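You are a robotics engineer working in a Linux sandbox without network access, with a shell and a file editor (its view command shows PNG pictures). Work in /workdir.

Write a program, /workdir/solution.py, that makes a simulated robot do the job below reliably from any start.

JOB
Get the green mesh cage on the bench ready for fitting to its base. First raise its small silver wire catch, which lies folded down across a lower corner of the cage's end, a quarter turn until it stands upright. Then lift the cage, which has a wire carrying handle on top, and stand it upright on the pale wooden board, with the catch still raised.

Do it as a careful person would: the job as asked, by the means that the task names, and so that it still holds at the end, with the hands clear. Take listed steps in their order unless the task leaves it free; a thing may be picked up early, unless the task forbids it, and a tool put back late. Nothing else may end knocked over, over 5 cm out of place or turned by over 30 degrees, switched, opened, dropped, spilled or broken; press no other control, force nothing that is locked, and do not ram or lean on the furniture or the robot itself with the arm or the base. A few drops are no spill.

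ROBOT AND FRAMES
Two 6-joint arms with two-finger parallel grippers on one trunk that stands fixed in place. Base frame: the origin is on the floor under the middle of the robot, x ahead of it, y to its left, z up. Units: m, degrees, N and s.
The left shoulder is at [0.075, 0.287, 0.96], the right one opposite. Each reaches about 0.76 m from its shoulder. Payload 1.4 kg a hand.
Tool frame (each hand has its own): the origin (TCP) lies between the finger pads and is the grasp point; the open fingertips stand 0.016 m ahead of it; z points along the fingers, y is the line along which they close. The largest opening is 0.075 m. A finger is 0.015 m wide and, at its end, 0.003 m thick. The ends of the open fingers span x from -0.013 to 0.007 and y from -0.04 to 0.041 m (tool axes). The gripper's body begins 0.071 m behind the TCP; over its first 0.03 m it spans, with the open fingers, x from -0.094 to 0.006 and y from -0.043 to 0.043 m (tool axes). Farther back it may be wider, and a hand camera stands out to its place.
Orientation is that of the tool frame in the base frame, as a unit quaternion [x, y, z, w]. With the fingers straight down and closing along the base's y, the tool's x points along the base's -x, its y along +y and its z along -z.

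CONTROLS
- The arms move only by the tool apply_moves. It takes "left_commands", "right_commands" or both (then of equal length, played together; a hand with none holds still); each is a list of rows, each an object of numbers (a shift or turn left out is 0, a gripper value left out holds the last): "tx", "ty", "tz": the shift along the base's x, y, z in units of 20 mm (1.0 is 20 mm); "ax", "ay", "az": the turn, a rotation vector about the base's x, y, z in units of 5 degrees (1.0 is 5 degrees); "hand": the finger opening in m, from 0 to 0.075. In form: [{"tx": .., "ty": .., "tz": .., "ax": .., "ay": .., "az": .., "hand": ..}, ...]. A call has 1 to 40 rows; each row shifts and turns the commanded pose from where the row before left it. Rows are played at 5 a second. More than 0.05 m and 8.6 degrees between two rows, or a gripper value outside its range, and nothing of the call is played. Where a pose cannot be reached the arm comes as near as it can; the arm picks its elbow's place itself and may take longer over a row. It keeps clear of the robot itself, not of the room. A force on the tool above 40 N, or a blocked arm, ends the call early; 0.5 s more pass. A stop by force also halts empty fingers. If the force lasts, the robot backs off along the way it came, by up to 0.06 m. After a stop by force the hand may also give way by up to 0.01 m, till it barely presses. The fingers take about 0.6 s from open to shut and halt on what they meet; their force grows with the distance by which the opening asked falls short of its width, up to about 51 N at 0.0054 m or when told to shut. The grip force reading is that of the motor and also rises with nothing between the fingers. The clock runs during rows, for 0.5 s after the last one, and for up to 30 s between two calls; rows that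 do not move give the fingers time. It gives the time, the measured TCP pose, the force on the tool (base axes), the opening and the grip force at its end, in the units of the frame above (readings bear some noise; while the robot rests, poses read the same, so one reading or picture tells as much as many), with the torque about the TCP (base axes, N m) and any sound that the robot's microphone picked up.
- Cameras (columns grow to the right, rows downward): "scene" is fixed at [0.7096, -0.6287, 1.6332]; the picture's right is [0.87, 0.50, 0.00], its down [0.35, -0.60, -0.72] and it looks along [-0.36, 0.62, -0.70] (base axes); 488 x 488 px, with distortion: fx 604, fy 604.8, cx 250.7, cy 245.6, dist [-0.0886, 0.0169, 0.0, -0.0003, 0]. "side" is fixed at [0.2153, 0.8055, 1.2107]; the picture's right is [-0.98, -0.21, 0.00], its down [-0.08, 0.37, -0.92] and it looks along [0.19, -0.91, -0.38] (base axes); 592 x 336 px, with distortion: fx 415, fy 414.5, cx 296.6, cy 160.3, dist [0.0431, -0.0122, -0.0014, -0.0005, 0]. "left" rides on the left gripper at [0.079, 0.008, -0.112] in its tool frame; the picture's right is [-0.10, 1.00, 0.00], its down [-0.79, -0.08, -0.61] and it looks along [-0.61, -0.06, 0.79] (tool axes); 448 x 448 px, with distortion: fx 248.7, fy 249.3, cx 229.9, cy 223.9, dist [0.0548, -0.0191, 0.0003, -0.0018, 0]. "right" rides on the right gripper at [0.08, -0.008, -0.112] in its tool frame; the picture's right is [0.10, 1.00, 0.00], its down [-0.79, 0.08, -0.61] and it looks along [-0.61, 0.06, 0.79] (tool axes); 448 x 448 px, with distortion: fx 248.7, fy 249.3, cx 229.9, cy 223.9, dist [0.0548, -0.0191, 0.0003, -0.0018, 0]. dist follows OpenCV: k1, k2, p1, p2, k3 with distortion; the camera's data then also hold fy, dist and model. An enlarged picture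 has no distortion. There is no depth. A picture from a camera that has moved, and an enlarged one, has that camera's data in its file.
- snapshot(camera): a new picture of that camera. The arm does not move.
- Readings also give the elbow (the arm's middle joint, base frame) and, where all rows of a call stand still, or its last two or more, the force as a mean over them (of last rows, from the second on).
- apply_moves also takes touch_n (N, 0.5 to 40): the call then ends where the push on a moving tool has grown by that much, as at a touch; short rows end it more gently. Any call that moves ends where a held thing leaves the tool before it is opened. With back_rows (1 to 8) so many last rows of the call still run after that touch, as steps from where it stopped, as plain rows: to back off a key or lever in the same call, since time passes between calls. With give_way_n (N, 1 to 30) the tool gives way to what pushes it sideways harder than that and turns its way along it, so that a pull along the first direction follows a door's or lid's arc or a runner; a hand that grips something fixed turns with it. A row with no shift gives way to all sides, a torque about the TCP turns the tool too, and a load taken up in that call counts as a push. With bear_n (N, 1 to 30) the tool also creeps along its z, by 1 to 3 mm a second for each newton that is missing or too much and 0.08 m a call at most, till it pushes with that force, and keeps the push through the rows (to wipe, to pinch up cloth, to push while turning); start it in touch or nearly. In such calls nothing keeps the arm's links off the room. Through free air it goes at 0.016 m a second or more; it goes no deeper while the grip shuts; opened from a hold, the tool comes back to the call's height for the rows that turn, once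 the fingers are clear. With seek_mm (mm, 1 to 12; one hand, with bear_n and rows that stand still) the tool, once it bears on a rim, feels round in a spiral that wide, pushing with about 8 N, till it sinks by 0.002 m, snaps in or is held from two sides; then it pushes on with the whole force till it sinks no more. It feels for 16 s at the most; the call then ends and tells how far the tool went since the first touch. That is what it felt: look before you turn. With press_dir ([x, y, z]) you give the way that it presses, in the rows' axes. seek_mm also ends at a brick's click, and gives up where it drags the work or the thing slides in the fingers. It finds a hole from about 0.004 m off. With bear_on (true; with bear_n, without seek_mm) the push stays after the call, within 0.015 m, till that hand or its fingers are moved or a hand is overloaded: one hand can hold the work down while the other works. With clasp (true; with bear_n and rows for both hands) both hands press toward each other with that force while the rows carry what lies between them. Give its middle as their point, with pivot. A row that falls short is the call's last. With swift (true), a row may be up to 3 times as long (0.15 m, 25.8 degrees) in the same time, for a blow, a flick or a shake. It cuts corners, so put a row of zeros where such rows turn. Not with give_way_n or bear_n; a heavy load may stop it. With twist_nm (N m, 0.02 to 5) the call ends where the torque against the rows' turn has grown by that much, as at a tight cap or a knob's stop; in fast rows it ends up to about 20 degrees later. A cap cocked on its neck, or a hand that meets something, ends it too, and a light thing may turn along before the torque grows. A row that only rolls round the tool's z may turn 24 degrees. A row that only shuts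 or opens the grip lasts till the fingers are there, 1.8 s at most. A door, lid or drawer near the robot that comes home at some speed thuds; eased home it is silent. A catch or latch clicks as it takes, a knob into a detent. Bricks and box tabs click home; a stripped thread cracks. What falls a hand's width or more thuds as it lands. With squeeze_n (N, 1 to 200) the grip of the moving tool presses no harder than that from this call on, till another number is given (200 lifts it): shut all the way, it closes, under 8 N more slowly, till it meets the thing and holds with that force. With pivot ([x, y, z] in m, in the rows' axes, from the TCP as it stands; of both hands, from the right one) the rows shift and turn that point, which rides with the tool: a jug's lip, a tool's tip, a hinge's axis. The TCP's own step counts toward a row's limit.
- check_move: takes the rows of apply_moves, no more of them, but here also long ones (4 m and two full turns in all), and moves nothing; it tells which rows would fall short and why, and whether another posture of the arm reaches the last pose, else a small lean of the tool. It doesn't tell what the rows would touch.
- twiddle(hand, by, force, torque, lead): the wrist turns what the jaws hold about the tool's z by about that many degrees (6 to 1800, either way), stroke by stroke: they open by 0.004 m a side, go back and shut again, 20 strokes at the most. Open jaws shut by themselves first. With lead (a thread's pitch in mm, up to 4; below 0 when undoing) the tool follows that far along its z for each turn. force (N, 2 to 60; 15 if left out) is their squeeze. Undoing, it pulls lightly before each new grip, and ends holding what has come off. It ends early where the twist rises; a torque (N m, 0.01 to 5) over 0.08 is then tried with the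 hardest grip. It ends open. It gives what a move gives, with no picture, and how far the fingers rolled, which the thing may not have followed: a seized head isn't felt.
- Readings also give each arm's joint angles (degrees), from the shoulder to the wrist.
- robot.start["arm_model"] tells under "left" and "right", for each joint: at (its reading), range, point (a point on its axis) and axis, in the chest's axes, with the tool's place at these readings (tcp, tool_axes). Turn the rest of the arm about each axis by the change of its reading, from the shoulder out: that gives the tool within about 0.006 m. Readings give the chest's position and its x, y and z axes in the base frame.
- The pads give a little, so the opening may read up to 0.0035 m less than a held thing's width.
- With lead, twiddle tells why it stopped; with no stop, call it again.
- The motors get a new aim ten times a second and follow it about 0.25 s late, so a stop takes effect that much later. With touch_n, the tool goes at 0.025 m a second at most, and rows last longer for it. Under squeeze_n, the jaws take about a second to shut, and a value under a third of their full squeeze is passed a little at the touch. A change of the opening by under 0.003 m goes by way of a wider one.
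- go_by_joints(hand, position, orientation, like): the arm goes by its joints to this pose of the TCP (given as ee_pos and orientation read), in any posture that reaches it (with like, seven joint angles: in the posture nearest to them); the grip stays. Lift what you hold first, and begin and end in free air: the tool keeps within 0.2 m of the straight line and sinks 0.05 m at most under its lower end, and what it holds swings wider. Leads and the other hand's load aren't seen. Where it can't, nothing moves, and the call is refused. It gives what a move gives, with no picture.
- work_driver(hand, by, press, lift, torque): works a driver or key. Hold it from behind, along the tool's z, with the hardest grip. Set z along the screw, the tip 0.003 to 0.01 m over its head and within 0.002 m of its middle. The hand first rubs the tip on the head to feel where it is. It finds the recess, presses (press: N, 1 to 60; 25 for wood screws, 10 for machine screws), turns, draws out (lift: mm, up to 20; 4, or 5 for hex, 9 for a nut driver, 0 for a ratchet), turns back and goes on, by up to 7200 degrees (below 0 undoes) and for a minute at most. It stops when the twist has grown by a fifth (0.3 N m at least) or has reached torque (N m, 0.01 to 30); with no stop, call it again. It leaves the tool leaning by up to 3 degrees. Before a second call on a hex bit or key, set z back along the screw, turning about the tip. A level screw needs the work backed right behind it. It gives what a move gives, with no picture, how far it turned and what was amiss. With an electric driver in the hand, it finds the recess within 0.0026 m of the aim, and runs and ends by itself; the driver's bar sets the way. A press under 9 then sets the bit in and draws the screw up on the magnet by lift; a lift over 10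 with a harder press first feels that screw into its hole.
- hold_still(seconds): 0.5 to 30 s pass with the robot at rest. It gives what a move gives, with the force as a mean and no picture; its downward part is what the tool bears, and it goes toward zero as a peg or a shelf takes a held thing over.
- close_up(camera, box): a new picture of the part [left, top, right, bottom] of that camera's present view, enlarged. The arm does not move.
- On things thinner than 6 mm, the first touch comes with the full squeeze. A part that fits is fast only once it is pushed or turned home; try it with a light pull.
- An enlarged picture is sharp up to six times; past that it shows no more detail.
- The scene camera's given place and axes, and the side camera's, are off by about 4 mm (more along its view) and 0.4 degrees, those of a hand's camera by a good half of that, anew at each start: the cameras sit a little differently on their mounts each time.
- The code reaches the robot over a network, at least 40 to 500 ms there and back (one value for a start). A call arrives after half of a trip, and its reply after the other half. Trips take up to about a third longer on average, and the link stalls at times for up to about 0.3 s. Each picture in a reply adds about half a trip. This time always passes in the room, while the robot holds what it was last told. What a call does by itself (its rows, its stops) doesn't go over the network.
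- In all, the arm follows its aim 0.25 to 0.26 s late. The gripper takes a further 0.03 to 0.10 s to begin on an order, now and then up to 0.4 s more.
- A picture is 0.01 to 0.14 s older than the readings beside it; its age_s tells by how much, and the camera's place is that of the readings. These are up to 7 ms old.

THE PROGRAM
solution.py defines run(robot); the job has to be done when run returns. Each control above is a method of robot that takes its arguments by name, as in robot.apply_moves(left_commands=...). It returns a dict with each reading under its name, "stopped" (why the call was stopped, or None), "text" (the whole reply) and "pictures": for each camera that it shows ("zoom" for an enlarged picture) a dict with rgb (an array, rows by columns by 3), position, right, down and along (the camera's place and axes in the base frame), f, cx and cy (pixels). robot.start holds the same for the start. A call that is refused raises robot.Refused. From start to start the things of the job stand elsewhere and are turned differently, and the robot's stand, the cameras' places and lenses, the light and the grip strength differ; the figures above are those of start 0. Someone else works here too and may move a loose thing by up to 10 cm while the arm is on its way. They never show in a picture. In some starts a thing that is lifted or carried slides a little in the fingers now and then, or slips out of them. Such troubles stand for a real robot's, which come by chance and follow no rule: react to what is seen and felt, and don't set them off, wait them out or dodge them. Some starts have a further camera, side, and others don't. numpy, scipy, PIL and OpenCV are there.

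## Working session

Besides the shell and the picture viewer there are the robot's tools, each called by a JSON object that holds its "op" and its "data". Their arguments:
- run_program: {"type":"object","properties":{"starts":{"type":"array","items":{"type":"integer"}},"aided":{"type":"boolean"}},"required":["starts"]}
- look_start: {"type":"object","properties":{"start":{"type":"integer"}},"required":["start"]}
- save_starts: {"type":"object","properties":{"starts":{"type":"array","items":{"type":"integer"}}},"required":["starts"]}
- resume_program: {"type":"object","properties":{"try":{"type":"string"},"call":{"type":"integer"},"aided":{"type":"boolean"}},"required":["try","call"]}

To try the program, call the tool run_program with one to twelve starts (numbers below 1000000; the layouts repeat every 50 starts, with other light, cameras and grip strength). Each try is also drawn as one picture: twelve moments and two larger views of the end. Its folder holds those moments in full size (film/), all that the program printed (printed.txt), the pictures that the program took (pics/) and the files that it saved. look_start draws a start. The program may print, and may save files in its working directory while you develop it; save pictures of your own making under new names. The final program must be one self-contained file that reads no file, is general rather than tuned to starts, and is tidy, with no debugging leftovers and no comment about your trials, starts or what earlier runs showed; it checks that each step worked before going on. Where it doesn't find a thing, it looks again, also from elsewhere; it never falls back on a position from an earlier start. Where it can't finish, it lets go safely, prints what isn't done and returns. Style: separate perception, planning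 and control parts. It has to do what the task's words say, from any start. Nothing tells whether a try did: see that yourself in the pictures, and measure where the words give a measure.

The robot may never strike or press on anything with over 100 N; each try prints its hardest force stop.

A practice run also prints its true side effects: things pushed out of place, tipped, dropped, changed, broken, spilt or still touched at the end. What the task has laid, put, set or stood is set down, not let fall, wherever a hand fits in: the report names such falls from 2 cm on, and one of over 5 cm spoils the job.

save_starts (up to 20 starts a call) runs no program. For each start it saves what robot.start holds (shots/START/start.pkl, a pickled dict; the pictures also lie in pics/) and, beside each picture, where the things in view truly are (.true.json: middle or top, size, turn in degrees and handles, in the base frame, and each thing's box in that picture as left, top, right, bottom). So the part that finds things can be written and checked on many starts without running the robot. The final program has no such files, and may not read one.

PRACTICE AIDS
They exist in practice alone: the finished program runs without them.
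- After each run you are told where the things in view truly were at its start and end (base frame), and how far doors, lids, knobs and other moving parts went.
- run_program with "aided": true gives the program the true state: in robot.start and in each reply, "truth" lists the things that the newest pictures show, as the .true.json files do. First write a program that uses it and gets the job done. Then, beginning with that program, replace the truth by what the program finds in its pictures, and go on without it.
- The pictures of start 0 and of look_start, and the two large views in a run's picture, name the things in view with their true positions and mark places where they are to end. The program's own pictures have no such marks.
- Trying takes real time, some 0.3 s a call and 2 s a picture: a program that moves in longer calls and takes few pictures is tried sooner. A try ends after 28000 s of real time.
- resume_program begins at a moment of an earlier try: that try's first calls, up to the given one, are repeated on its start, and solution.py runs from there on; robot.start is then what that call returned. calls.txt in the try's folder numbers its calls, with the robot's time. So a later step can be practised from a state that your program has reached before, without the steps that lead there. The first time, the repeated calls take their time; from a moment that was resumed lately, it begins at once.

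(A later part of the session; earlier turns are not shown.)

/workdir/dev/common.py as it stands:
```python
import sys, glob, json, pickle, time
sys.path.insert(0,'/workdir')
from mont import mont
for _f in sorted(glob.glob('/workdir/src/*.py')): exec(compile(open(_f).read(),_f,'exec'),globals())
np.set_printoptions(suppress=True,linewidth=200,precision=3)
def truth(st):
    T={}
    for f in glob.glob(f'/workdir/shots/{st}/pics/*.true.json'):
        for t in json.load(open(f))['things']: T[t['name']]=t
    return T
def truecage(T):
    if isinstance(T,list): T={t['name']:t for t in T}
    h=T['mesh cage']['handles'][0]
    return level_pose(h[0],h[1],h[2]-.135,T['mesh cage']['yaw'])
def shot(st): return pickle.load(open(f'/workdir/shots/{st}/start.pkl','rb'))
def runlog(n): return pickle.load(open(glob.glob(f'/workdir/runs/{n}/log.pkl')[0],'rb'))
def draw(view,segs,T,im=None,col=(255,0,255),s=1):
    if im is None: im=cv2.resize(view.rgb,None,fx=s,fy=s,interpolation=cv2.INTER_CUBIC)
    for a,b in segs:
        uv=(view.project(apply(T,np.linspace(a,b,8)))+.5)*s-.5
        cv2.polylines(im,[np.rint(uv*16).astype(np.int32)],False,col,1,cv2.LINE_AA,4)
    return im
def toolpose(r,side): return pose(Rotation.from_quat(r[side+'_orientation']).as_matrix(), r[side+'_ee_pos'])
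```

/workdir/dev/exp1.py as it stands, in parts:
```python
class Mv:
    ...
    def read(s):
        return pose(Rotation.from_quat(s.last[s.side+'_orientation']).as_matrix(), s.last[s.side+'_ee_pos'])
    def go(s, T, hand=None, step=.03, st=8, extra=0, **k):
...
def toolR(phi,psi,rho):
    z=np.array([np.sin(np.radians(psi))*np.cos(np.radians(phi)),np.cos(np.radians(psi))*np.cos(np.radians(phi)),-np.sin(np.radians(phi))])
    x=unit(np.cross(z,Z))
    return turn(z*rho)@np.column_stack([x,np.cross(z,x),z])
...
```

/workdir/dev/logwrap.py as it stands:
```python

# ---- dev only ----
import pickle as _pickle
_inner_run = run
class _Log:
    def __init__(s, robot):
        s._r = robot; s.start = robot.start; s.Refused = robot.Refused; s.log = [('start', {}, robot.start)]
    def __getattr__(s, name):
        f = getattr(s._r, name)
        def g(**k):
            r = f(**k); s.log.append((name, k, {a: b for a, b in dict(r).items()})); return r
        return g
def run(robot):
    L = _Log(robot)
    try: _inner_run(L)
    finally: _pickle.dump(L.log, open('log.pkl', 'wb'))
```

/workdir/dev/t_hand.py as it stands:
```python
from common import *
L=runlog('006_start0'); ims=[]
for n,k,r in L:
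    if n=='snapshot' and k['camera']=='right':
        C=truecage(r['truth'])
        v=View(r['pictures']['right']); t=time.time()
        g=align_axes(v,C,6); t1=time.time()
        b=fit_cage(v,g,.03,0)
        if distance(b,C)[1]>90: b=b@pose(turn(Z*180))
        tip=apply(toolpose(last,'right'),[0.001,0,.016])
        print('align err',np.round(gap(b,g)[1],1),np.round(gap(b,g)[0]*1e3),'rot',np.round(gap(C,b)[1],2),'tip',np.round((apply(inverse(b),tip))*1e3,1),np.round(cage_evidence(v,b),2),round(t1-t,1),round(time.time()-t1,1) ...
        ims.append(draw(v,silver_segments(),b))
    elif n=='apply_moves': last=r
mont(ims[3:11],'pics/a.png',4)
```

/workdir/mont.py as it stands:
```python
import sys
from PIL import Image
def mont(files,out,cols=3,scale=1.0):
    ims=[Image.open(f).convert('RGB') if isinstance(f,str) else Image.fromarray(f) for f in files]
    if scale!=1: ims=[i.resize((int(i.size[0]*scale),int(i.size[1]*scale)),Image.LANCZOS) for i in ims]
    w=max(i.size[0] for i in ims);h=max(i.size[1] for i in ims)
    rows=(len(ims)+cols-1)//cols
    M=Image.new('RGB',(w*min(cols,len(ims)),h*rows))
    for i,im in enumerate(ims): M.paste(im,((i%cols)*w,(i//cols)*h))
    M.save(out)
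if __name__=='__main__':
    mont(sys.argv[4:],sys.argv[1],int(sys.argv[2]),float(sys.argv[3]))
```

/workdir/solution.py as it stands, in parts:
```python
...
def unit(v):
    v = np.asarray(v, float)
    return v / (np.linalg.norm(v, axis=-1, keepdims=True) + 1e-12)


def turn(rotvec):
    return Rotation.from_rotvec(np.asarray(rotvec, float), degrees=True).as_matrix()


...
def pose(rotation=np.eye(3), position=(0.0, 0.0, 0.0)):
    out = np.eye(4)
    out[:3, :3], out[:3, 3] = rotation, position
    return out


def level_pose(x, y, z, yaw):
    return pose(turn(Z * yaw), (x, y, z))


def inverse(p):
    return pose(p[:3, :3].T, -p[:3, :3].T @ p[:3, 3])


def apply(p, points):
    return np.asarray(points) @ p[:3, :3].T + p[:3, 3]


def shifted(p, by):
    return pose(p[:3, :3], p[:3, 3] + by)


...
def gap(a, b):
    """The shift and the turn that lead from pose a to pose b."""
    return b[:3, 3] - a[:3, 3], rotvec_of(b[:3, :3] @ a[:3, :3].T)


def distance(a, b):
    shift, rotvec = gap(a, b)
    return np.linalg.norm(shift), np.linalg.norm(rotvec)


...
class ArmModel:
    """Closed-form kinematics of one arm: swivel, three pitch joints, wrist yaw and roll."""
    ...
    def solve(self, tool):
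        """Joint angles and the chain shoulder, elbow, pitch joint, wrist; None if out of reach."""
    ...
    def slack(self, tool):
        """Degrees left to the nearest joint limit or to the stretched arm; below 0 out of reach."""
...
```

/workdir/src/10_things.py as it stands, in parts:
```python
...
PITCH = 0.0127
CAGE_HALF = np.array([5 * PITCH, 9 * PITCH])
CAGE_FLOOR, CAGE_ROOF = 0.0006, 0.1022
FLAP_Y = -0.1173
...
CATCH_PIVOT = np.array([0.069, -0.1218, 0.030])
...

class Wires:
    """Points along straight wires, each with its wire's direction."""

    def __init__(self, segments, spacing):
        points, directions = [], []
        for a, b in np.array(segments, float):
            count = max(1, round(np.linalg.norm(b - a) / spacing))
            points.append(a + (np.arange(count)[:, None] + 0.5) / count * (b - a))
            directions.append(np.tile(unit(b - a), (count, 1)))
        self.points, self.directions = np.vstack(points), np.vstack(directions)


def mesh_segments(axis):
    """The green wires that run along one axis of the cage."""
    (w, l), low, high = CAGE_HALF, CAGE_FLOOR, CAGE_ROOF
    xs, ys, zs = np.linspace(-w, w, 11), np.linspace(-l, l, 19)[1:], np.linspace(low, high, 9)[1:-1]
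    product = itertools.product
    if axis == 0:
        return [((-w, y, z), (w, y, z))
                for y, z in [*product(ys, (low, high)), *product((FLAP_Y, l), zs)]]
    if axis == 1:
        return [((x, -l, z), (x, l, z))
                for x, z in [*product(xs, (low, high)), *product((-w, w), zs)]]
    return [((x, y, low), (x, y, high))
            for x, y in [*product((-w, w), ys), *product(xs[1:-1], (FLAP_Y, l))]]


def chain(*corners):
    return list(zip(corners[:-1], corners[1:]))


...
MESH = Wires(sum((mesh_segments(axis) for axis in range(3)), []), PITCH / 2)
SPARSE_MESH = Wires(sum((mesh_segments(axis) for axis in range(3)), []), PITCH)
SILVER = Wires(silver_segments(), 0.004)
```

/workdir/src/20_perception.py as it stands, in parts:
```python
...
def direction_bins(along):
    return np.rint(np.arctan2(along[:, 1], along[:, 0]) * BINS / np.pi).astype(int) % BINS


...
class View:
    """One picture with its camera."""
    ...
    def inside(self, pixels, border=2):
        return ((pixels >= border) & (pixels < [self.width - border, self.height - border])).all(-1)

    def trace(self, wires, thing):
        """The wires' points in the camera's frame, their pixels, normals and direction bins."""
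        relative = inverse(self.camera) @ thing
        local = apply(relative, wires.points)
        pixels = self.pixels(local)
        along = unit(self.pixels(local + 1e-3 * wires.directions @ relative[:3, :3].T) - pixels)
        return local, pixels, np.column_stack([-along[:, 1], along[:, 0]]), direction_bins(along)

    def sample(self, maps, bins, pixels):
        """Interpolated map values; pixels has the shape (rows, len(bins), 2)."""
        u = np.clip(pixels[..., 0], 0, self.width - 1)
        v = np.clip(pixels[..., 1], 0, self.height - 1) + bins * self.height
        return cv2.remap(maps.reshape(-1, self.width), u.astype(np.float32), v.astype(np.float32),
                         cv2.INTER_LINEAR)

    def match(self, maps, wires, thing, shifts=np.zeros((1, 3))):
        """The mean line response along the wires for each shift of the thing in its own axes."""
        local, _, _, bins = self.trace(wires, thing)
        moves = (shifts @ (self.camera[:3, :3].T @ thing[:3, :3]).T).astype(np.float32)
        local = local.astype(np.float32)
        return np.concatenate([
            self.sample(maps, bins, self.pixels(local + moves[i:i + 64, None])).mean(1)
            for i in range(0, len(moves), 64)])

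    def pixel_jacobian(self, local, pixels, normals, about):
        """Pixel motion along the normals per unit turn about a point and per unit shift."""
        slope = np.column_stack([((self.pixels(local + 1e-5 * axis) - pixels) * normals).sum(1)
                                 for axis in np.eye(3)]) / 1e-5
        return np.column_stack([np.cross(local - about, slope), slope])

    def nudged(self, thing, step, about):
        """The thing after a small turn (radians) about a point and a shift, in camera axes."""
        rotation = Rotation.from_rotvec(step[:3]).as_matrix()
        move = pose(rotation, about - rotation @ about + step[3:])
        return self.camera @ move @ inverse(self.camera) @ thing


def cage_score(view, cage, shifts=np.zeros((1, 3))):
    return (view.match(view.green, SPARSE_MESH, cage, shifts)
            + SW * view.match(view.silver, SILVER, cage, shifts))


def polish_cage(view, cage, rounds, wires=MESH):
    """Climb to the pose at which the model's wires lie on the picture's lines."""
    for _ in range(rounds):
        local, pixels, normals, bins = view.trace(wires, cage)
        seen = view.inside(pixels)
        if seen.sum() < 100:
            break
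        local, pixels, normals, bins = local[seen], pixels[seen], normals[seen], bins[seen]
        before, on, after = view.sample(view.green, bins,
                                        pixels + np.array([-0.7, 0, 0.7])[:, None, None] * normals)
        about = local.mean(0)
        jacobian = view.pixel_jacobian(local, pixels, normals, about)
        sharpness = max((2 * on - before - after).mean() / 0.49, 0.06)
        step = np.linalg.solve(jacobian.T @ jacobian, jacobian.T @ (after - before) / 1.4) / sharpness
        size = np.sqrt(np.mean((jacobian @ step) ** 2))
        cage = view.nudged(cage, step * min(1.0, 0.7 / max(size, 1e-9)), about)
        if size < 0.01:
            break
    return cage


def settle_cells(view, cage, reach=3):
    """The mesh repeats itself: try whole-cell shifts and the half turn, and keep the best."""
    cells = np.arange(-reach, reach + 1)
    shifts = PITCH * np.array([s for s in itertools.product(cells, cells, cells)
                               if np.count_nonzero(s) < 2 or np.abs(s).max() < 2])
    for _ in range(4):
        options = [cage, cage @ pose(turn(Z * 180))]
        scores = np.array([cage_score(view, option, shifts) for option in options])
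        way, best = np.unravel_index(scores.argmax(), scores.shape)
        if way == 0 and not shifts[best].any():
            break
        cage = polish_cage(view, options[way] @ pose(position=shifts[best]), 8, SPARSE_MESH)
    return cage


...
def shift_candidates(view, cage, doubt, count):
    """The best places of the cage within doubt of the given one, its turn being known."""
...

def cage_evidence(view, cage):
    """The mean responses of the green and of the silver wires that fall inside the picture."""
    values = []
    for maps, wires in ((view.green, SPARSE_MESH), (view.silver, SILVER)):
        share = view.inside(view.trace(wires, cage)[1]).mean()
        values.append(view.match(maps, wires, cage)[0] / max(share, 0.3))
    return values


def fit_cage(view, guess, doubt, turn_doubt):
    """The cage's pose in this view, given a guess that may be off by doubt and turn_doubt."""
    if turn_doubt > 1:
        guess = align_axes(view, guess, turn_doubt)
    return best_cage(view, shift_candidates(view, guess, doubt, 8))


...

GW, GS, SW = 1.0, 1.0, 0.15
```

```bash
cd /workdir && python3 - <<'EOF'
s=open('src/10_things.py').read()
a=s.index('class Wires'); b=s.index('def chain')
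s=s[:a]+'''class Wires:
    """Points along straight wires, each with its wire's direction and the way to its neighbour."""

    def __init__(self, segments, spacing):
        rows = []
        for a, b, neighbour in np.array(segments, float):
            count = max(1, round(np.linalg.norm(b - a) / spacing))
            rows += [(a + (i + 0.5) / count * (b - a), unit(b - a), neighbour) for i in range(count)]
        self.points, self.directions, self.neighbours = np.array(rows).transpose(1, 0, 2)


def mesh_segments(axis):
    """The green wires that run along one axis of the cage."""
    (w, l), low, high = CAGE_HALF, CAGE_FLOOR, CAGE_ROOF
    xs, ys, zs = np.linspace(-w, w, 11), np.linspace(-l, l, 19)[1:], np.linspace(low, high, 9)[1:-1]
    walls, ends, lids = (-w, w), (FLAP_Y, l), (low, high)
    if axis == 0:
        return ([((-w, y, z), (w, y, z), PITCH * Y) for y in ys for z in lids]
                + [((-w, y, z), (w, y, z), PITCH * Z) for y in ends for z in zs])
    if axis == 1:
        return ([((x, -l, z), (x, l, z), PITCH * X) for x in xs for z in lids]
                + [((x, -l, z), (x, l, z), PITCH * Z) for x in walls for z in zs])
    return ([((x, y, low), (x, y, high), PITCH * Y) for x in walls for y in ys]
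            + [((x, y, low), (x, y, high), PITCH * X) for x in xs[1:-1] for y in ends])


'''+s[b:]
s=s.replace("return list(zip(corners[:-1], corners[1:]))","return [(a, b, np.zeros(3)) for a, b in zip(corners[:-1], corners[1:])]")
open('src/10_things.py','w').write(s)
s=open('src/20_perception.py').read()
a=s.index('    def trace('); b=s.index('    def sample(')
s=s[:a]+'''    def trace(self, wires, thing):
        """The wires' points in the camera's frame, their pixels, normals, direction bins and weights.

        Wires that are seen end-on, or crowded against their neighbours, count for less."""
        relative = inverse(self.camera) @ thing
        local = apply(relative, wires.points)
        pixels = self.pixels(local)
        along, across = ((self.pixels(local + 0.01 * way @ relative[:3, :3].T) - pixels) / 0.01
                         for way in (PITCH * wires.directions, wires.neighbours))
        normals = unit(np.column_stack([-along[:, 1], along[:, 0]]))
        room = np.where(wires.neighbours.any(1), np.abs((across * normals).sum(1)), np.inf)
        weights = np.minimum(np.linalg.norm(along, axis=1), 25) * np.clip((room - 1.5) / 5, 0.01, 1)
        return local, pixels, normals, direction_bins(along), weights * (local[:, 2] > 0.02) + 1e-9

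'''+s[b:]
s=s.replace('''        local, _, _, bins = self.trace(wires, thing)
''','''        local, pixels, _, bins, weights = self.trace(wires, thing)
        weights = weights / max(weights[self.inside(pixels)].sum(), 0.25 * weights.sum())
''')
s=s.replace("moves[i:i + 64, None])).mean(1)","moves[i:i + 64, None])) @ weights")
a=s.index('def polish_cage'); b=s.index('def settle_cells')
s=s[:a]+'''def polish_cage(view, cage, rounds, wires=MESH):
    """Climb to the pose at which the model's wires lie on the picture's lines."""
    for _ in range(rounds):
        traced = view.trace(wires, cage)
        seen = view.inside(traced[1])
        if seen.sum() < 100:
            break
        local, pixels, normals, bins, weights = (column[seen] for column in traced)
        before, on, after = view.sample(view.green, bins,
                                        pixels + np.array([-0.7, 0, 0.7])[:, None, None] * normals)
        about = local.mean(0)
        jacobian = view.pixel_jacobian(local, pixels, normals, about)
        sharpness = max(np.average(2 * on - before - after, weights=weights) / 0.49, 0.06)
        weighted = jacobian.T * weights
        step = np.linalg.lstsq(weighted @ jacobian, weighted @ (after - before) / 1.4)[0] / sharpness
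        size = np.sqrt(np.average((jacobian @ step) ** 2, weights=weights))
        cage = view.nudged(cage, step * min(1.0, 0.7 / max(size, 1e-9)), about)
        if size < 0.01:
            break
    return cage


'''+s[b:]
a=s.index('def cage_evidence'); b=s.index('def fit_cage')
s=s[:a]+'''def cage_evidence(view, cage):
    """The mean responses of the green and of the silver wires that fall inside the picture."""
    return view.match(view.green, SPARSE_MESH, cage)[0], view.match(view.silver, SILVER, cage)[0]


def track_cage(view, guess, doubt=0.006):
    """The cage's pose in this view, given a guess that is off by less than half a cell."""
    polished = [polish_cage(view, cage, 10, SPARSE_MESH) for cage in shift_candidates(view, guess, doubt, 4)]
    return polish_cage(view, max(polished, key=lambda cage: cage_score(view, cage)[0]), 12)


'''+s[b:]
s=s.replace("1.0, 1.0, 0.15","1.0, 1.0, 0.05")
open('src/20_perception.py','w').write(s)
s=open('dev/common.py').read().replace("for a,b in segs","for a,b,*_ in segs"); open('dev/common.py','w').write(s)
EOF
python3 dev/t_hand.py
cat > dev/run1.py <<'EOF'
FT=np.array([[x,y,.016-s] for s in np.arange(0,.03,.001) for x in np.linspace(.0065,-.005-.87*s,12) for y in (.002+.18*s,-.002-.18*s)])
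def push_pose(theta,R,back=0.):
    P=FT@R.T; dy=-.125-P[:,1].max(); K=P[P[:,1]+dy>-.135]
    c=(K.max(0)+K.min(0))/2
    p=CATCH_PIVOT+turn(Y*theta)@[-.028,0,0]-c; p[1]=dy
    return pose(R,p-R[:,2]*back)
def run(robot):
    C=truecage(robot.start['truth'])
    m=Mv(robot,'right')
    def look(C,first=False):
        r=robot.snapshot(camera='right'); v=View(r['pictures']['right'])
        B=fit_cage(v,C,.03,6) if first else track_cage(v,C)
        if distance(B,C)[1]>90: B=B@pose(turn(Z*180))
        T={t['name']:t for t in r['truth']}
        print('   tip',np.round(apply(inverse(B)@m.read(),[.001,0,.016])*1e3,1),'catch',T.get('green cage catch',{}).get('now'),'flap',T.get('green cage flap',{}).get('now'),T['mesh cage']['handles'],T['mesh cage']['yaw'],T['mesh cage']['tilt'],np.round(cage_evidence(v,B),2))
        assert cage_evidence(v,B)[0]>.15
        return B
    R=toolR(38,-10,0)
    m.go(C@push_pose(-35,R,.07),hand=0.)
    C=look(C,True)
    off=np.zeros(3)
    for th,bk in [(-35,.025),(-35,.01),(-35,0),(-15,0),(0,0),(15,0),(30,0),(45,0),(55,0),(65,0),(75,0),(85,0),(50,0),(50,.03)]:
        rel=push_pose(th,R,bk); T=C@rel
        print(th,'want',np.round(apply(rel,[.001,0,.016])*1e3,1),end=' ')
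        r=m.go(shifted(T,off),step=.003,extra=1)
        if 'sound' in r['text']: print(r['text'])
        off+=.7*gap(m.read(),T)[0]
        C=look(C)
EOF
cat src/*.py dev/exp1.py dev/run1.py dev/logwrap.py > solution.py
```

```text
align err [-0.2 -0.1 -0.3] [13. -7. -1.] rot [ 3.56 -2.76 -1.44] tip [  66.3 -168.1   37.6] [0.42 0.26] 0.6 0.6
align err [-0.1 -0.1 -0.3] [13. -7.  0.] rot [ 3.74 -2.71 -1.45] tip [  50.1 -148.    25. ] [0.41 0.02] 0.7 0.5
align err [-0.1 -0.1 -0.6] [14. -9.  0.] rot [ 3.79 -2.71 -1.46] tip [  47.4 -139.7   17.9] [ 0.36 -0.1 ] 0.5 0.5
align err [-0.4  0.1  0.1] [11. -7. -2.] rot [ 3.69 -2.71 -1.46] tip [  45.3 -135.3   13.2] [ 0.35 -0.14] 0.8 1.0
align err [-0.4  0.1  0. ] [12. -7. -2.] rot [ 3.67 -2.7  -1.41] tip [  42.9 -127.2    9.2] [ 0.31 -0.09] 0.6 0.9
align err [-0.5  0.2 -0.2] [13. -8. -2.] rot [ 3.75 -2.72 -1.51] tip [  41.4 -127.8   11.5] [ 0.35 -0.07] 0.7 0.6
align err [-0.5  0.1  0. ] [10. -7. -2.] rot [ 3.76 -2.72 -1.74] tip [  40.3 -132.    20.6] [ 0.34 -0.17] 0.6 0.6
align err [-0.7  0.4  0.5] [ 7. -5. -4.] rot [ 3.82 -2.7  -1.56] tip [  41.  -139.1   31.8] [ 0.32 -0.09] 0.6 0.8
align err [-0.6  0.2 -0. ] [10. -9. -3.] rot [ 3.63 -2.67 -2.  ] tip [  42.2 -138.1   37.5] [ 0.28 -0.05] 0.8 0.5
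align err [-0.2  0.1 -0.3] [ 9. -9. -1.] rot [ 3.71 -2.71 -1.45] tip [  34.  -129.1   31.1] [ 0.25 -0.12] 0.5 0.8
align err [-0.2  0.1 -0.3] [ 8. -9. -2.] rot [ 3.48 -2.74 -1.45] tip [  35.3 -123.7   36.6] [ 0.26 -0.09] 0.9 0.7
align err [-0.3  0.1 -0.5] [ 7. -9. -3.] rot [ 3.31 -2.83 -1.26] tip [  36.6 -124.5   37.9] [ 0.27 -0.11] 0.5 0.6
align err [-0.3  0.1 -0.7] [ 7. -9. -3.] rot [ 3.05 -2.86 -1.01] tip [  36.9 -124.4   40.1] [ 0.25 -0.1 ] 0.5 0.5
align err [-0.4  0.3 -0.3] [ 6. -9. -4.] rot [ 3.13 -3.01 -1.38] tip [  35.8 -124.7   35. ] [ 0.2  -0.19] 0.5 0.6
align err [-0.2 -0.2 -1. ] [  8. -12.  -1.] rot [ 3.2  -3.06 -0.75] tip [  34.7 -125.1   42.1] [ 0.23 -0.09] 0.5 0.6
align err [-0.2  0.3  0.2] [ 4. -5. -2.] rot [ 3.26 -3.15 -0.95] tip [  36.8 -126.    37. ] [ 0.2  -0.19] 0.5 0.6
```

{"op": "run_program", "data": {"starts": [0], "aided": true}}

```text
start 0: the program crashed; ended at 31 s after 24 calls; force stops 0; side effects: cage catch is still touched; picture: runs/007_start0/film.png
truly, at the start (base frame, m): green cage catch middle [0.431, -0.165, 0.83], turned to -0.0 degrees (shut 0.0, open 90.0); mesh cage middle [0.539, -0.091, 0.869], turned -77.0 degrees; cage base board middle [0.479, 0.251, 0.807], turned -89.0 degrees; green cage flap middle [0.425, -0.113, 0.852], turned to -0.0 degrees (shut 0.0, open 230.0)
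truly, at the end (base frame, m): green cage catch middle [0.453, -0.183, 0.847], turned to 57.8 degrees (shut 0.0, open 90.0); mesh cage middle [0.552, -0.094, 0.87], turned -73.0 degrees; cage base board middle [0.479, 0.251, 0.807], turned -89.0 degrees; green cage flap middle [0.44, -0.125, 0.855], turned to -0.0 degrees (shut 0.0, open 230.0); wire frame middle [0.763, -0.331, 0.808], turned -92.0 degrees; wire frame middle [0.763, -0.327, 0.801], turned -91.0 degrees; wire frame middle [0.767, -0.33, 0.812], turned -92.0 degrees; wire frame middle [0.768, -0.332, 0.805], turned -91.0 degrees; wire frame middle [0.771, -0.327, 0.81], turned -84.0 degrees; wire frame middle [0.77, -0.32, 0.803], turned -84.0 degrees; wire frame middle [0.773, -0.322, 0.814], turned -84.0 degrees; wire frame middle [0.775, -0.328, 0.807], turned -84.0 degrees; water bottle middle [0.739, -0.331, 0.899], turned -70.0 degrees; bottle cap middle [0.739, -0.331, 0.995], turned -70.0 degrees; bent wire middle [0.821, -0.005, 0.805], turned -83.0 degrees
truly, parts that move: green cage catch turns from 0 (shut) to 90 (open) degrees: -0 at the start, -0 to 57.8 on the way, 57.8 at the end; green cage flap turns from 0 (shut) to 230 (open) degrees: -0 at the start, -0 to -0 on the way, -0 at the end
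   14.8] t 11.1 err [-0.1 -3.4 -0.3] [-0.5  0.   0.1] F [-1.5, -0.8, 2.3] None []
   tip [  50.8 -134.    16.7] catch -0.0 flap -0.0 [[0.54, -0.087, 0.935]] -77.0 0 [0.42 0.  ]
-35 want [  49.  -127.2    8.6] t 13.3 err [-1.6 -3.7  0.2] [-0.4  0.2  0.2] F [-1.8, -0.6, 2.0] None []
   tip [  49.3 -128.2    9.9] catch -0.0 flap -0.0 [[0.54, -0.087, 0.935]] -77.0 0 [ 0.41 -0.06]
-15 want [  44.9 -127.2   17.5] t 15.3 err [-1.1 -2.8 -3.1] [-0.5  0.3  0.1] F [-0.4, -1.0, -1.0] None []
   tip [  45.7 -127.4   14.1] catch -0.0 flap -0.0 [[0.54, -0.087, 0.935]] -77.0 0 [ 0.42 -0.07]
0 want [  43.9 -127.2   24.7] t 17.5 err [-1.7 -3.2 -5.7] [-0.6  0.6  0.1] F [0.3, -1.9, -4.5] None []
   tip [  45.1 -128.5   20.8] catch 3.8 flap -0.0 [[0.54, -0.087, 0.935]] -77.0 0 [ 0.42 -0.03]
15 want [  44.9 -127.2   31.9] t 19.9 err [-3.  -3.6 -6.5] [-0.7  0.9  0.1] F [0.7, -0.4, -4.1] None []
   tip [  45.3 -130.    29.6] catch 19.5 flap -0.0 [[0.54, -0.087, 0.935]] -77.0 0 [0.4  0.02]
30 want [  47.7 -127.2   38.7] t 22.1 err [-4.2 -2.5 -7.5] [-0.8  1.  -0.1] F [-1.2, 0.9, -3.1] None []
   tip [  47.  -130.8   36.5] catch 33.7 flap -0.0 [[0.541, -0.086, 0.935]] -78.0 0 [0.39 0.06]
45 want [  52.1 -127.2   44.5] t 24.4 err [-4.1 -3.  -8.9] [-0.6  1.3 -0.2] F [0.1, -0.1, -4.0] None []
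   tip [  50.7 -131.8   42. ] catch 45.2 flap 0.0 [[0.544, -0.086, 0.935]] -77.0 0 [0.38 0.1 ]
55 want [  55.9 -127.2   47.6] t 26.4 err [-5.5 -3.  -9.3] [-0.8  1.5 -0.5] F [-1.0, 0.2, -3.8] None []
   tip [  52.2 -132.5   45. ] catch 51.0 flap -0.0 [[0.547, -0.086, 0.935]] -76.0 0 [0.38 0.14]
65 want [  60.1 -127.2   50.1] t 28.6 err [-4.9 -3.1 -8.9] [-0.7  1.4 -0.5] F [0.7, 0.9, -3.0] None []
   tip [  57.4 -132.4   50. ] catch 54.8 flap -0.0 [[0.552, -0.088, 0.936]] -74.0 1 [ 0.15 -0.12]
75 want [  64.7 -127.2   51.7] t 31.0 err [-6.4 -3.1 -8.9] [-0.4  1.8 -0.5] F [-2.1, 0.3, -2.4] None []
   tip [  65.4 -135.7   52.2] catch 57.8 flap -0.0 [[0.554, -0.09, 0.936]] -73.0 1 [ 0.13 -0.01]
Traceback (most recent call last):
  File "solution.py", line 566, in run
    try: _inner_run(L)
         ~~~~~~~~~~^^^
  File "solution.py", line 551, in run
    C=look(C)
  File "solution.py", line 539, in look
    assert cage_evidence(v,B)[0]>.15
           ^^^^^^^^^^^^^^^^^^^^^^^^^
AssertionError
```

```bash
cd /workdir
cat > dev/t_c.py <<'EOF'
from common import *
L=runlog(sys.argv[1]); P=[r for n,k,r in L if n=='snapshot']
ims=[cv2.resize((255*(r['pictures']['right']['rgb'][120:260,150:290]/255.)**.7).astype(np.uint8),None,fx=3,fy=3,interpolation=cv2.INTER_CUBIC) for r in P[4:12]]
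mont(ims,'pics/a.png',4)
EOF
python3 dev/t_c.py 007_start0
```

```text
(no output)
```

View /workdir/pics/a.png

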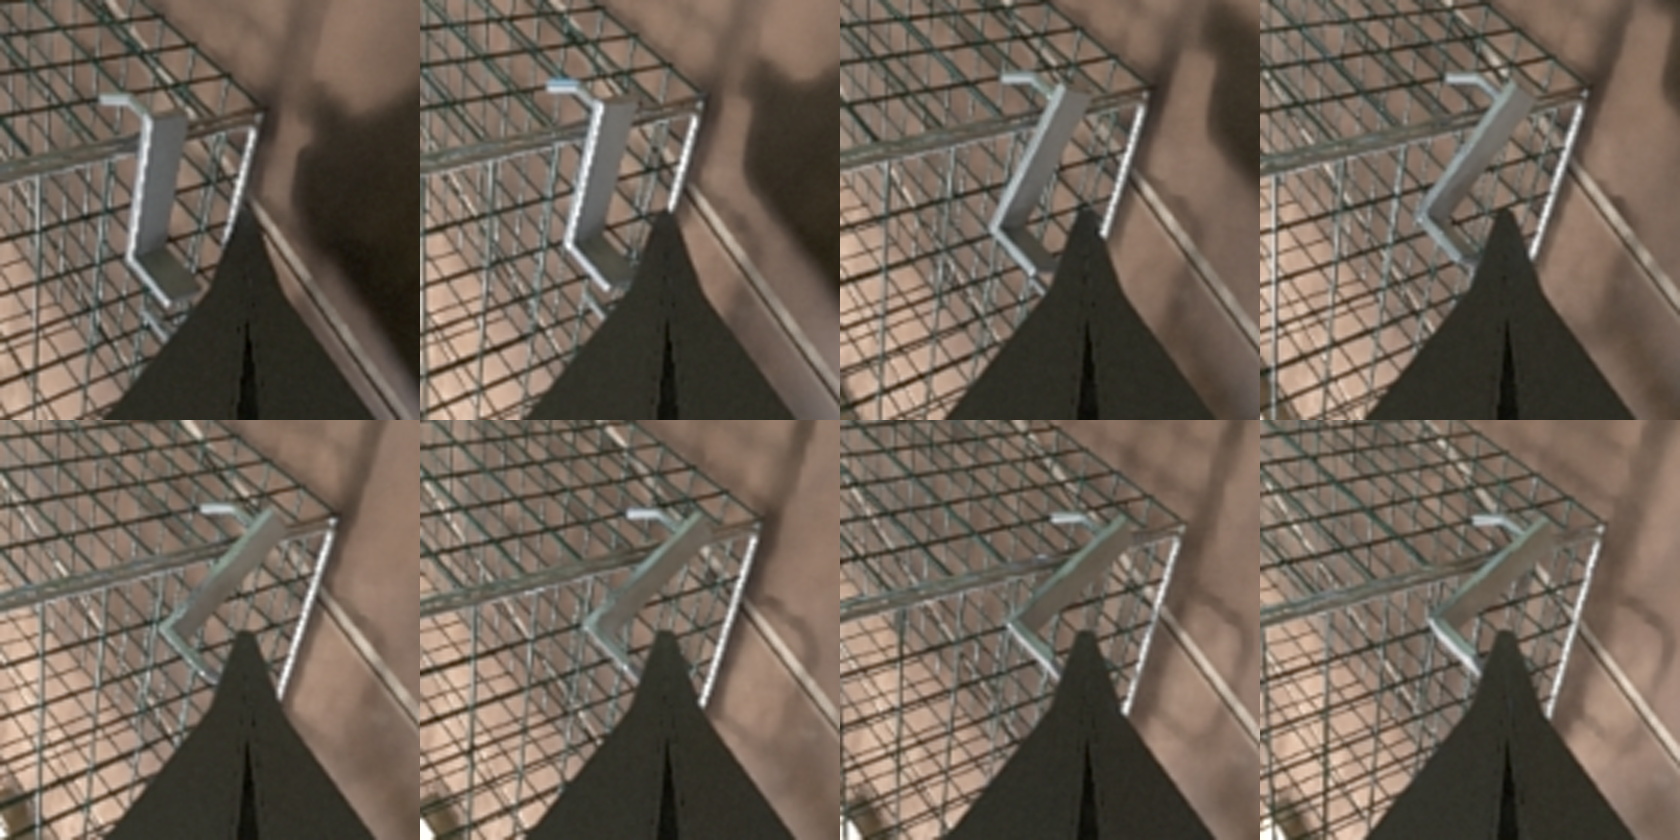

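```bash
cd /workdir
cat > dev/run1.py <<'EOF'
def push_pose(theta,R,ref,y,back=0.):
    p=CATCH_PIVOT+turn(Y*theta)@[-.027,0,-.004]; p[1]=y
    return pose(R,p-R@ref-R[:,2]*back)
def run(robot):
    C=truecage(robot.start['truth'])
    m=Mv(robot,'right')
    def tr(r):
        T={t['name']:t for t in r['truth']}
        print('      catch',T.get('green cage catch',{}).get('now'),'flap',T.get('green cage flap',{}).get('now'),T['mesh cage']['handles'],T['mesh cage']['yaw'],T['mesh cage']['tilt'], r.get('sound'))
    def look(C,first=False):
        r=robot.snapshot(camera='right'); v=View(r['pictures']['right'])
        B=fit_cage(v,C,.03,6) if first else track_cage(v,C)
        if cage_evidence(v,B)[0]<.25: B=fit_cage(v,C,.02,6)
        if distance(B,C)[1]>90: B=B@pose(turn(Z*180))
        print('   tip',np.round(apply(inverse(B)@m.read(),[.001,0,.016])*1e3,1),np.round(cage_evidence(v,B),2))
        assert cage_evidence(v,B)[0]>.15
        return B
    R=toolR(38,-10,0)
    A=([-.003,-.004,.005],-.135); B=([.0065,0,.008],-.131)
    m.go(C@push_pose(-15,R,*A,.07),hand=0.)
    C=look(C,True)
    off=np.zeros(3)
    for th,K,bk,lk in [(-15,A,.02,1),(-15,A,0,1),(0,A,0,0),(15,A,0,0),(30,A,0,0),(40,A,0,0),(50,A,0,1),(30,A,.012,0),(25,B,.012,1),(25,B,0,1),(40,B,0,0),(50,B,0,0),(60,B,0,0),(70,B,0,0),(80,B,0,0),(90,B,0,0),(100,B,0,0),(110,B,0,1),(75,B,0,0),(75,B,.03,1)]:
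        rel=push_pose(th,R,*K,bk); T=C@rel
        print(th,'want',np.round(apply(rel,[.001,0,.016])*1e3,1),end=' ')
        r=m.go(shifted(T,off),step=.003,extra=1); tr(r)
        off+=.7*gap(m.read(),T)[0]
        if lk: C=look(C)
EOF
cat src/*.py dev/exp1.py dev/run1.py dev/logwrap.py > solution.py
```

```text
(no output)
```

{"op": "run_program", "data": {"starts": [0], "aided": true}}

```text
start 0: the program ran to its end; ended at 42 s after 29 calls; force stops 0; side effects: none; picture: runs/008_start0/film.png
truly, at the start (base frame, m): green cage catch middle [0.431, -0.165, 0.83], turned to -0.0 degrees (shut 0.0, open 90.0); mesh cage middle [0.539, -0.091, 0.869], turned -77.0 degrees; cage base board middle [0.479, 0.251, 0.807], turned -89.0 degrees; green cage flap middle [0.425, -0.113, 0.852], turned to -0.0 degrees (shut 0.0, open 230.0)
truly, at the end (base frame, m): green cage catch middle [0.46, -0.179, 0.842], turned to 45.4 degrees (shut 0.0, open 90.0); mesh cage middle [0.559, -0.091, 0.869], turned -72.0 degrees; cage base board middle [0.479, 0.251, 0.807], turned -89.0 degrees; green cage flap middle [0.448, -0.123, 0.852], turned to 0.0 degrees (shut 0.0, open 230.0); wire frame middle [0.763, -0.331, 0.808], turned -92.0 degrees; wire frame middle [0.763, -0.327, 0.801], turned -91.0 degrees; wire frame middle [0.767, -0.33, 0.812], turned -92.0 degrees; wire frame middle [0.768, -0.332, 0.805], turned -91.0 degrees; wire frame middle [0.771, -0.327, 0.81], turned -84.0 degrees; wire frame middle [0.77, -0.32, 0.803], turned -84.0 degrees; wire frame middle [0.773, -0.322, 0.814], turned -84.0 degrees; water bottle middle [0.739, -0.331, 0.899], turned -70.0 degrees; wire frame middle [0.775, -0.328, 0.807], turned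 -84.0 degrees; bottle cap middle [0.739, -0.331, 0.995], turned -70.0 degrees; bent wire middle [0.821, -0.005, 0.805], turned -83.0 degrees
truly, parts that move: green cage catch turns from 0 (shut) to 90 (open) degrees: -0 at the start, -0 to 47.4 on the way, 45.4 at the end; green cage flap turns from 0 (shut) to 230 (open) degrees: -0 at the start, -0 to -0 on the way, 0 at the end
-2.9] [-0.2  0.5 -0. ] F [1.5, 2.4, -3.2] None []
      catch 30.1 flap -0.0 [[0.541, -0.088, 0.935]] -77.0 0 None
   tip [  47.9 -132.6   37. ] [0.38 0.09]
30 want [  48.1 -137.5   37.5] t 20.9 err [-1.   2.  -3.2] [-0.1  0.6 -0.1] F [1.0, 2.4, -2.0] None []
      catch 30.2 flap -0.0 [[0.541, -0.088, 0.935]] -77.0 0 None
25 want [  38.  -135.1   40.2] t 22.5 err [-3.3 -0.4 -4.6] [-0.5  0.2  0.2] F [-0.5, -0.5, -3.1] None []
      catch 30.2 flap -0.0 [[0.541, -0.088, 0.935]] -77.0 0 None
   tip [  42.3 -137.    39. ] [0.42 0.13]
25 want [  36.3 -125.7   32.9] t 24.9 err [-2.9 -1.6 -2.2] [-0.5  0.2 -0.2] F [-1.5, -2.2, 1.5] None []
      catch 32.9 flap 0.0 [[0.546, -0.085, 0.935]] -77.0 0 None
   tip [  40.4 -132.1   36.4] [0.41 0.09]
40 want [  39.2 -125.7   39.4] t 26.9 err [-4.4 -1.  -3.8] [-0.6  0.3 -0.2] F [-1.6, -1.0, -0.1] None []
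      catch 37.0 flap -0.0 [[0.551, -0.082, 0.935]] -77.0 0 None
50 want [  42.1 -125.7   43.2] t 28.1 err [-4.4 -0.2 -7. ] [-0.6  0.7 -0.3] F [-0.9, 0.8, -4.3] None []
      catch 37.7 flap -0.0 [[0.551, -0.082, 0.935]] -76.0 0 None
60 want [  45.5 -125.7   46.5] t 29.5 err [-3.9  0.1 -7.1] [-0.4  0.9  0.1] F [1.0, 2.7, -5.5] None []
      catch 43.2 flap -0.0 [[0.553, -0.083, 0.935]] -76.0 0 None
70 want [  49.5 -125.7   49.1] t 30.6 err [-2.6  1.5 -4.9] [-0.2  0.5  0.2] F [0.0, 1.6, -3.7] None []
      catch 46.6 flap 0.0 [[0.554, -0.084, 0.935]] -75.0 0 None
80 want [  53.9 -125.7   51. ] t 31.8 err [ 0.5  3.2 -2.6] [0.  0.2 0.3] F [3.1, 3.1, -2.0] None []
      catch 47.4 flap -0.0 [[0.555, -0.086, 0.935]] -74.0 0 None
90 want [  58.5 -125.7   52.1] t 33.2 err [ 1.   3.4 -0.8] [0.1 0.2 0.3] F [2.7, 0.9, -0.3] None []
      catch 47.2 flap -0.0 [[0.555, -0.088, 0.935]] -73.0 0 None
100 want [  63.2 -125.7   52.4] t 34.4 err [1.1 3.8 0.5] [ 0.1 -0.2  0.4] F [2.1, 2.6, -1.4] None []
      catch 45.9 flap -0.0 [[0.555, -0.089, 0.935]] -73.0 0 None
110 want [  68.  -125.7   51.8] t 35.6 err [-0.   2.4  0.3] [-0.1  0.   0.1] F [0.4, 2.0, 0.7] None []
      catch 45.9 flap -0.0 [[0.555, -0.089, 0.935]] -73.0 0 None
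   tip [  50.2 -140.4   49.8] [0.39 0.17]
75 want [  51.6 -125.7   50.1] t 38.7 err [-4.2 -0.8 -1.1] [-0.   0.3 -0.3] F [-2.9, -0.6, 0.6] None []
      catch 45.3 flap -0.0 [[0.56, -0.087, 0.935]] -72.0 0 None
75 want [  55.7 -149.    68.6] t 41.5 err [2.3 2.1 0.3] [ 0.3 -0.2 -0.3] F [1.7, 2.5, -1.4] None []
      catch 45.4 flap 0.0 [[0.56, -0.087, 0.935]] -72.0 0 None
   tip [  54.7 -150.2   67.4] [0.37 0.25]
```

```bash
cd /workdir
cat > dev/run1.py <<'EOF'
def pinch_pose(theta,lean,phi,back=0.):
    R=turn(Y*lean)@toolR(phi,0,90)
    p=CATCH_PIVOT+turn(Y*theta)@[-.027,0,0]; p[1]=-.1315
    return pose(R,p-R@[-.002,0,.0095]-Y*back)
def run(robot):
    C=truecage(robot.start['truth'])
    m=Mv(robot,'right')
    def tr(r):
        T={t['name']:t for t in r['truth']}
        print('      catch',T.get('green cage catch',{}).get('now'),'flap',T.get('green cage flap',{}).get('now'),T['mesh cage']['handles'],T['mesh cage']['yaw'],T['mesh cage']['tilt'], r['right_opening'],r['right_grip_force'],[l for l in r['text'].split('\n') if not l.startswith(('left','right','chest','time'))])
    def look(C,first=False):
        r=robot.snapshot(camera='right'); v=View(r['pictures']['right'])
        B=fit_cage(v,C,.03,6) if first else track_cage(v,C)
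        if cage_evidence(v,B)[0]<.25: B=fit_cage(v,C,.02,6)
        if distance(B,C)[1]>90: B=B@pose(turn(Z*180))
        print('   tip',np.round(apply(inverse(B)@m.read(),[.001,0,.016])*1e3,1),np.round(cage_evidence(v,B),2))
        assert cage_evidence(v,B)[0]>.15
        return B
    for th,lean,by in [(0,0,42),(42,-25,55)]:
        m.go(C@pinch_pose(th,lean,40,.04),hand=0.02)
        C=look(C,True); off=np.zeros(3)
        for bk in (.015,.005,0,0):
            rel=pinch_pose(th,lean,40,bk); T=C@rel
            print(th,'want',np.round(apply(rel,[.001,0,.016])*1e3,1),round(m.m.slack(T)),end=' ')
            r=m.go(shifted(T,off),step=.005,extra=1)
            off+=.7*gap(m.read(),T)[0]
            C=look(C)
        tr(m.go(m.cmd,hand=0.,squeeze_n=12,extra=2)); robot.snapshot(camera='right')
        g=inverse(C)@m.read()
        for a in np.linspace(0,by,5)[1:]:
            T=C@pose(position=CATCH_PIVOT)@pose(turn(Y*a))@pose(position=-CATCH_PIVOT)@g
            tr(m.go(T,step=.003,st=4))
        robot.snapshot(camera='right')
        tr(m.go(m.cmd,hand=0.02,extra=2))
        tr(m.go(shifted(m.cmd,-C[:3,1]*.04),step=.01))
EOF
cat src/*.py dev/exp1.py dev/run1.py dev/logwrap.py > solution.py; python3 -c "
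from solution import *
import pickle
s=pickle.load(open('shots/0/start.pkl','rb')); m=ArmModel(s,'right'); C=level_pose(.54,-.087,.8,-77)
for l in range(-45,50,15): print(l,m.solve(C@pinch_pose(20,l,40))[0].round())
"
```

```text
-45 [ 43.  23. 136. -23. 141. -14.]
-30 [ 38.  16. 139. -20. 128.  -6.]
-15 [ 32.  11. 141. -20. 114.   1.]
0 [ 24.   8. 144. -22.  99.   7.]
15 [ 17.   9. 146. -26.  83.  14.]
30 [ 10.  12. 147. -33.  69.  22.]
45 [  3.  19. 148. -44.  55.  32.]
```

{"op": "run_program", "data": {"starts": [0], "aided": true}}

```text
start 0: the program ran to its end; ended at 47 s after 38 calls; force stops 0; side effects: none; picture: runs/009_start0/film.png
truly, at the start (base frame, m): green cage catch middle [0.431, -0.165, 0.83], turned to -0.0 degrees (shut 0.0, open 90.0); mesh cage middle [0.539, -0.091, 0.869], turned -77.0 degrees; cage base board middle [0.479, 0.251, 0.807], turned -89.0 degrees; green cage flap middle [0.425, -0.113, 0.852], turned to -0.0 degrees (shut 0.0, open 230.0)
truly, at the end (base frame, m): green cage catch middle [0.443, -0.182, 0.839], turned to 32.1 degrees (shut 0.0, open 90.0); mesh cage middle [0.55, -0.105, 0.869], turned -77.0 degrees; cage base board middle [0.479, 0.251, 0.807], turned -89.0 degrees; green cage flap middle [0.436, -0.127, 0.852], turned to -0.0 degrees (shut 0.0, open 230.0); wire frame middle [0.763, -0.331, 0.808], turned -92.0 degrees; wire frame middle [0.763, -0.327, 0.801], turned -91.0 degrees; wire frame middle [0.767, -0.33, 0.812], turned -92.0 degrees; wire frame middle [0.768, -0.332, 0.805], turned -91.0 degrees; wire frame middle [0.771, -0.327, 0.81], turned -84.0 degrees; wire frame middle [0.77, -0.32, 0.803], turned -84.0 degrees; wire frame middle [0.773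, -0.322, 0.814], turned -84.0 degrees; wire frame middle [0.775, -0.328, 0.807], turned -84.0 degrees; water bottle middle [0.739, -0.331, 0.899], turned -70.0 degrees; bottle cap middle [0.739, -0.331, 0.995], turned -70.0 degrees
truly, parts that move: green cage catch turns from 0 (shut) to 90 (open) degrees: -0 at the start, -0 to 73.2 on the way, 32.1 at the end; green cage flap turns from 0 (shut) to 230 (open) degrees: -0 at the start, -0 to 0.2 on the way, -0 at the end
ap 0.0 [[0.542, -0.086, 0.935]] -77.0 0 0.0013 31.6 []
t 18.6 err [ 1.4 -0.4  0.9] [-0.9  0.1 -0.1] F [0.6, 0.7, 3.6] None []
      catch 20.1 flap 0.0 [[0.542, -0.086, 0.935]] -77.0 0 0.0013 31.3 []
t 19.8 err [ 0.4 -0.5  1. ] [-0.7  0.2 -0.2] F [-0.7, 1.0, 3.4] None []
      catch 31.3 flap -0.0 [[0.542, -0.086, 0.935]] -78.0 0 0.0013 31.3 []
t 21.0 err [-0.4 -0.3  0.5] [-0.6  0.  -0.2] F [-0.1, 1.3, 4.5] None []
      catch 42.2 flap -0.0 [[0.543, -0.085, 0.935]] -78.0 0 0.0013 30.9 []
t 22.5 err [-1.1 -0.3  0.4] [-0.4  0.3  0.1] F [-2.8, 0.7, 2.3] None []
      catch 42.2 flap -0.0 [[0.543, -0.085, 0.935]] -78.0 0 0.0203 0.0 []
t 24.1 err [-0.6  0.7 -2.3] [-0.2  1.1 -0. ] F [3.0, 1.6, -2.9] None []
      catch 42.2 flap -0.0 [[0.543, -0.085, 0.935]] -78.0 0 0.0203 0.2 []
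t 26.4 err [-0.3 -1.1  0. ] [ 0.5  0.1 -0.4] F [-0.6, -2.9, 0.6] None []
   tip [  60.9 -169.8   43. ] [0.27 0.06]
42 want [  51.7 -143.4   42.2] 32 t 29.9 err [-0.8 -0.6  2.3] [ 0.  -0.3 -0.2] F [-3.0, -1.5, 1.3] None []
   tip [  50.6 -144.8   46.6] [0.29 0.03]
42 want [  51.7 -133.4   42.2] 34 t 31.9 err [-1.8 -1.4  0.2] [-0.2  0.3 -0.1] F [-2.9, -1.8, 0.7] None []
   tip [  52.3 -134.9   41.4] [0.27 0.02]
42 want [  51.7 -128.4   42.2] 35 t 33.6 err [ 0.3 -0.1  1.8] [ 0.3 -0.   0.1] F [-3.8, -1.8, 0.9] None []
   tip [  50.8 -126.7   43.5] [0.27 0.01]
42 want [  51.7 -128.4   42.2] 35 t 35.2 err [2.6 1.3 3.8] [ 0.4 -0.4 -0.1] F [-0.7, 0.4, 2.2] None []
   tip [  51.1 -125.3   44.4] [ 0.27 -0.01]
t 37.8 err [2.8 1.2 4. ] [ 0.4 -0.4 -0.1] F [-2.0, -1.5, 1.6] None []
      catch 39.0 flap -0.0 [[0.546, -0.085, 0.935]] -77.0 0 0.007 35.0 []
t 39.3 err [4.8 1.3 2.8] [-0.7 -0.5  0.3] F [2.6, 0.8, 2.8] None []
      catch 50.7 flap -0.0 [[0.55, -0.085, 0.935]] -78.0 0 0.0068 33.6 []
t 40.7 err [6.4 1.2 5.6] [-0.3 -1.3 -0.1] F [2.8, 2.6, 1.5] None []
      catch 62.8 flap -0.0 [[0.552, -0.086, 0.935]] -78.0 0 0.0068 33.5 []
t 42.2 err [4.9 0.1 6.8] [-0.6 -1.1 -0.1] F [-3.7, 0.9, 4.0] None []
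      catch 73.2 flap 0.0 [[0.55, -0.085, 0.935]] -78.0 0 0.0065 32.8 []
t 43.6 err [ 0.1 -0.2  0.9] [-0.7  0.   0.3] F [0.5, 1.3, 0.7] None []
      catch 32.1 flap -0.0 [[0.551, -0.102, 0.936]] -77.0 1 0.0018 7.9 []
t 45.1 err [0.  0.1 1. ] [-0.5  0.2  0.1] F [-0.6, 0.5, 1.4] None []
      catch 32.1 flap -0.0 [[0.552, -0.101, 0.935]] -77.0 0 0.0198 0.1 []
t 46.7 err [ 0.7 -0.4 -3.3] [-0.2  1.  -0.1] F [3.3, 1.6, -1.9] None []
      catch 32.1 flap -0.0 [[0.552, -0.101, 0.935]] -77.0 0 0.0198 0.0 []
```

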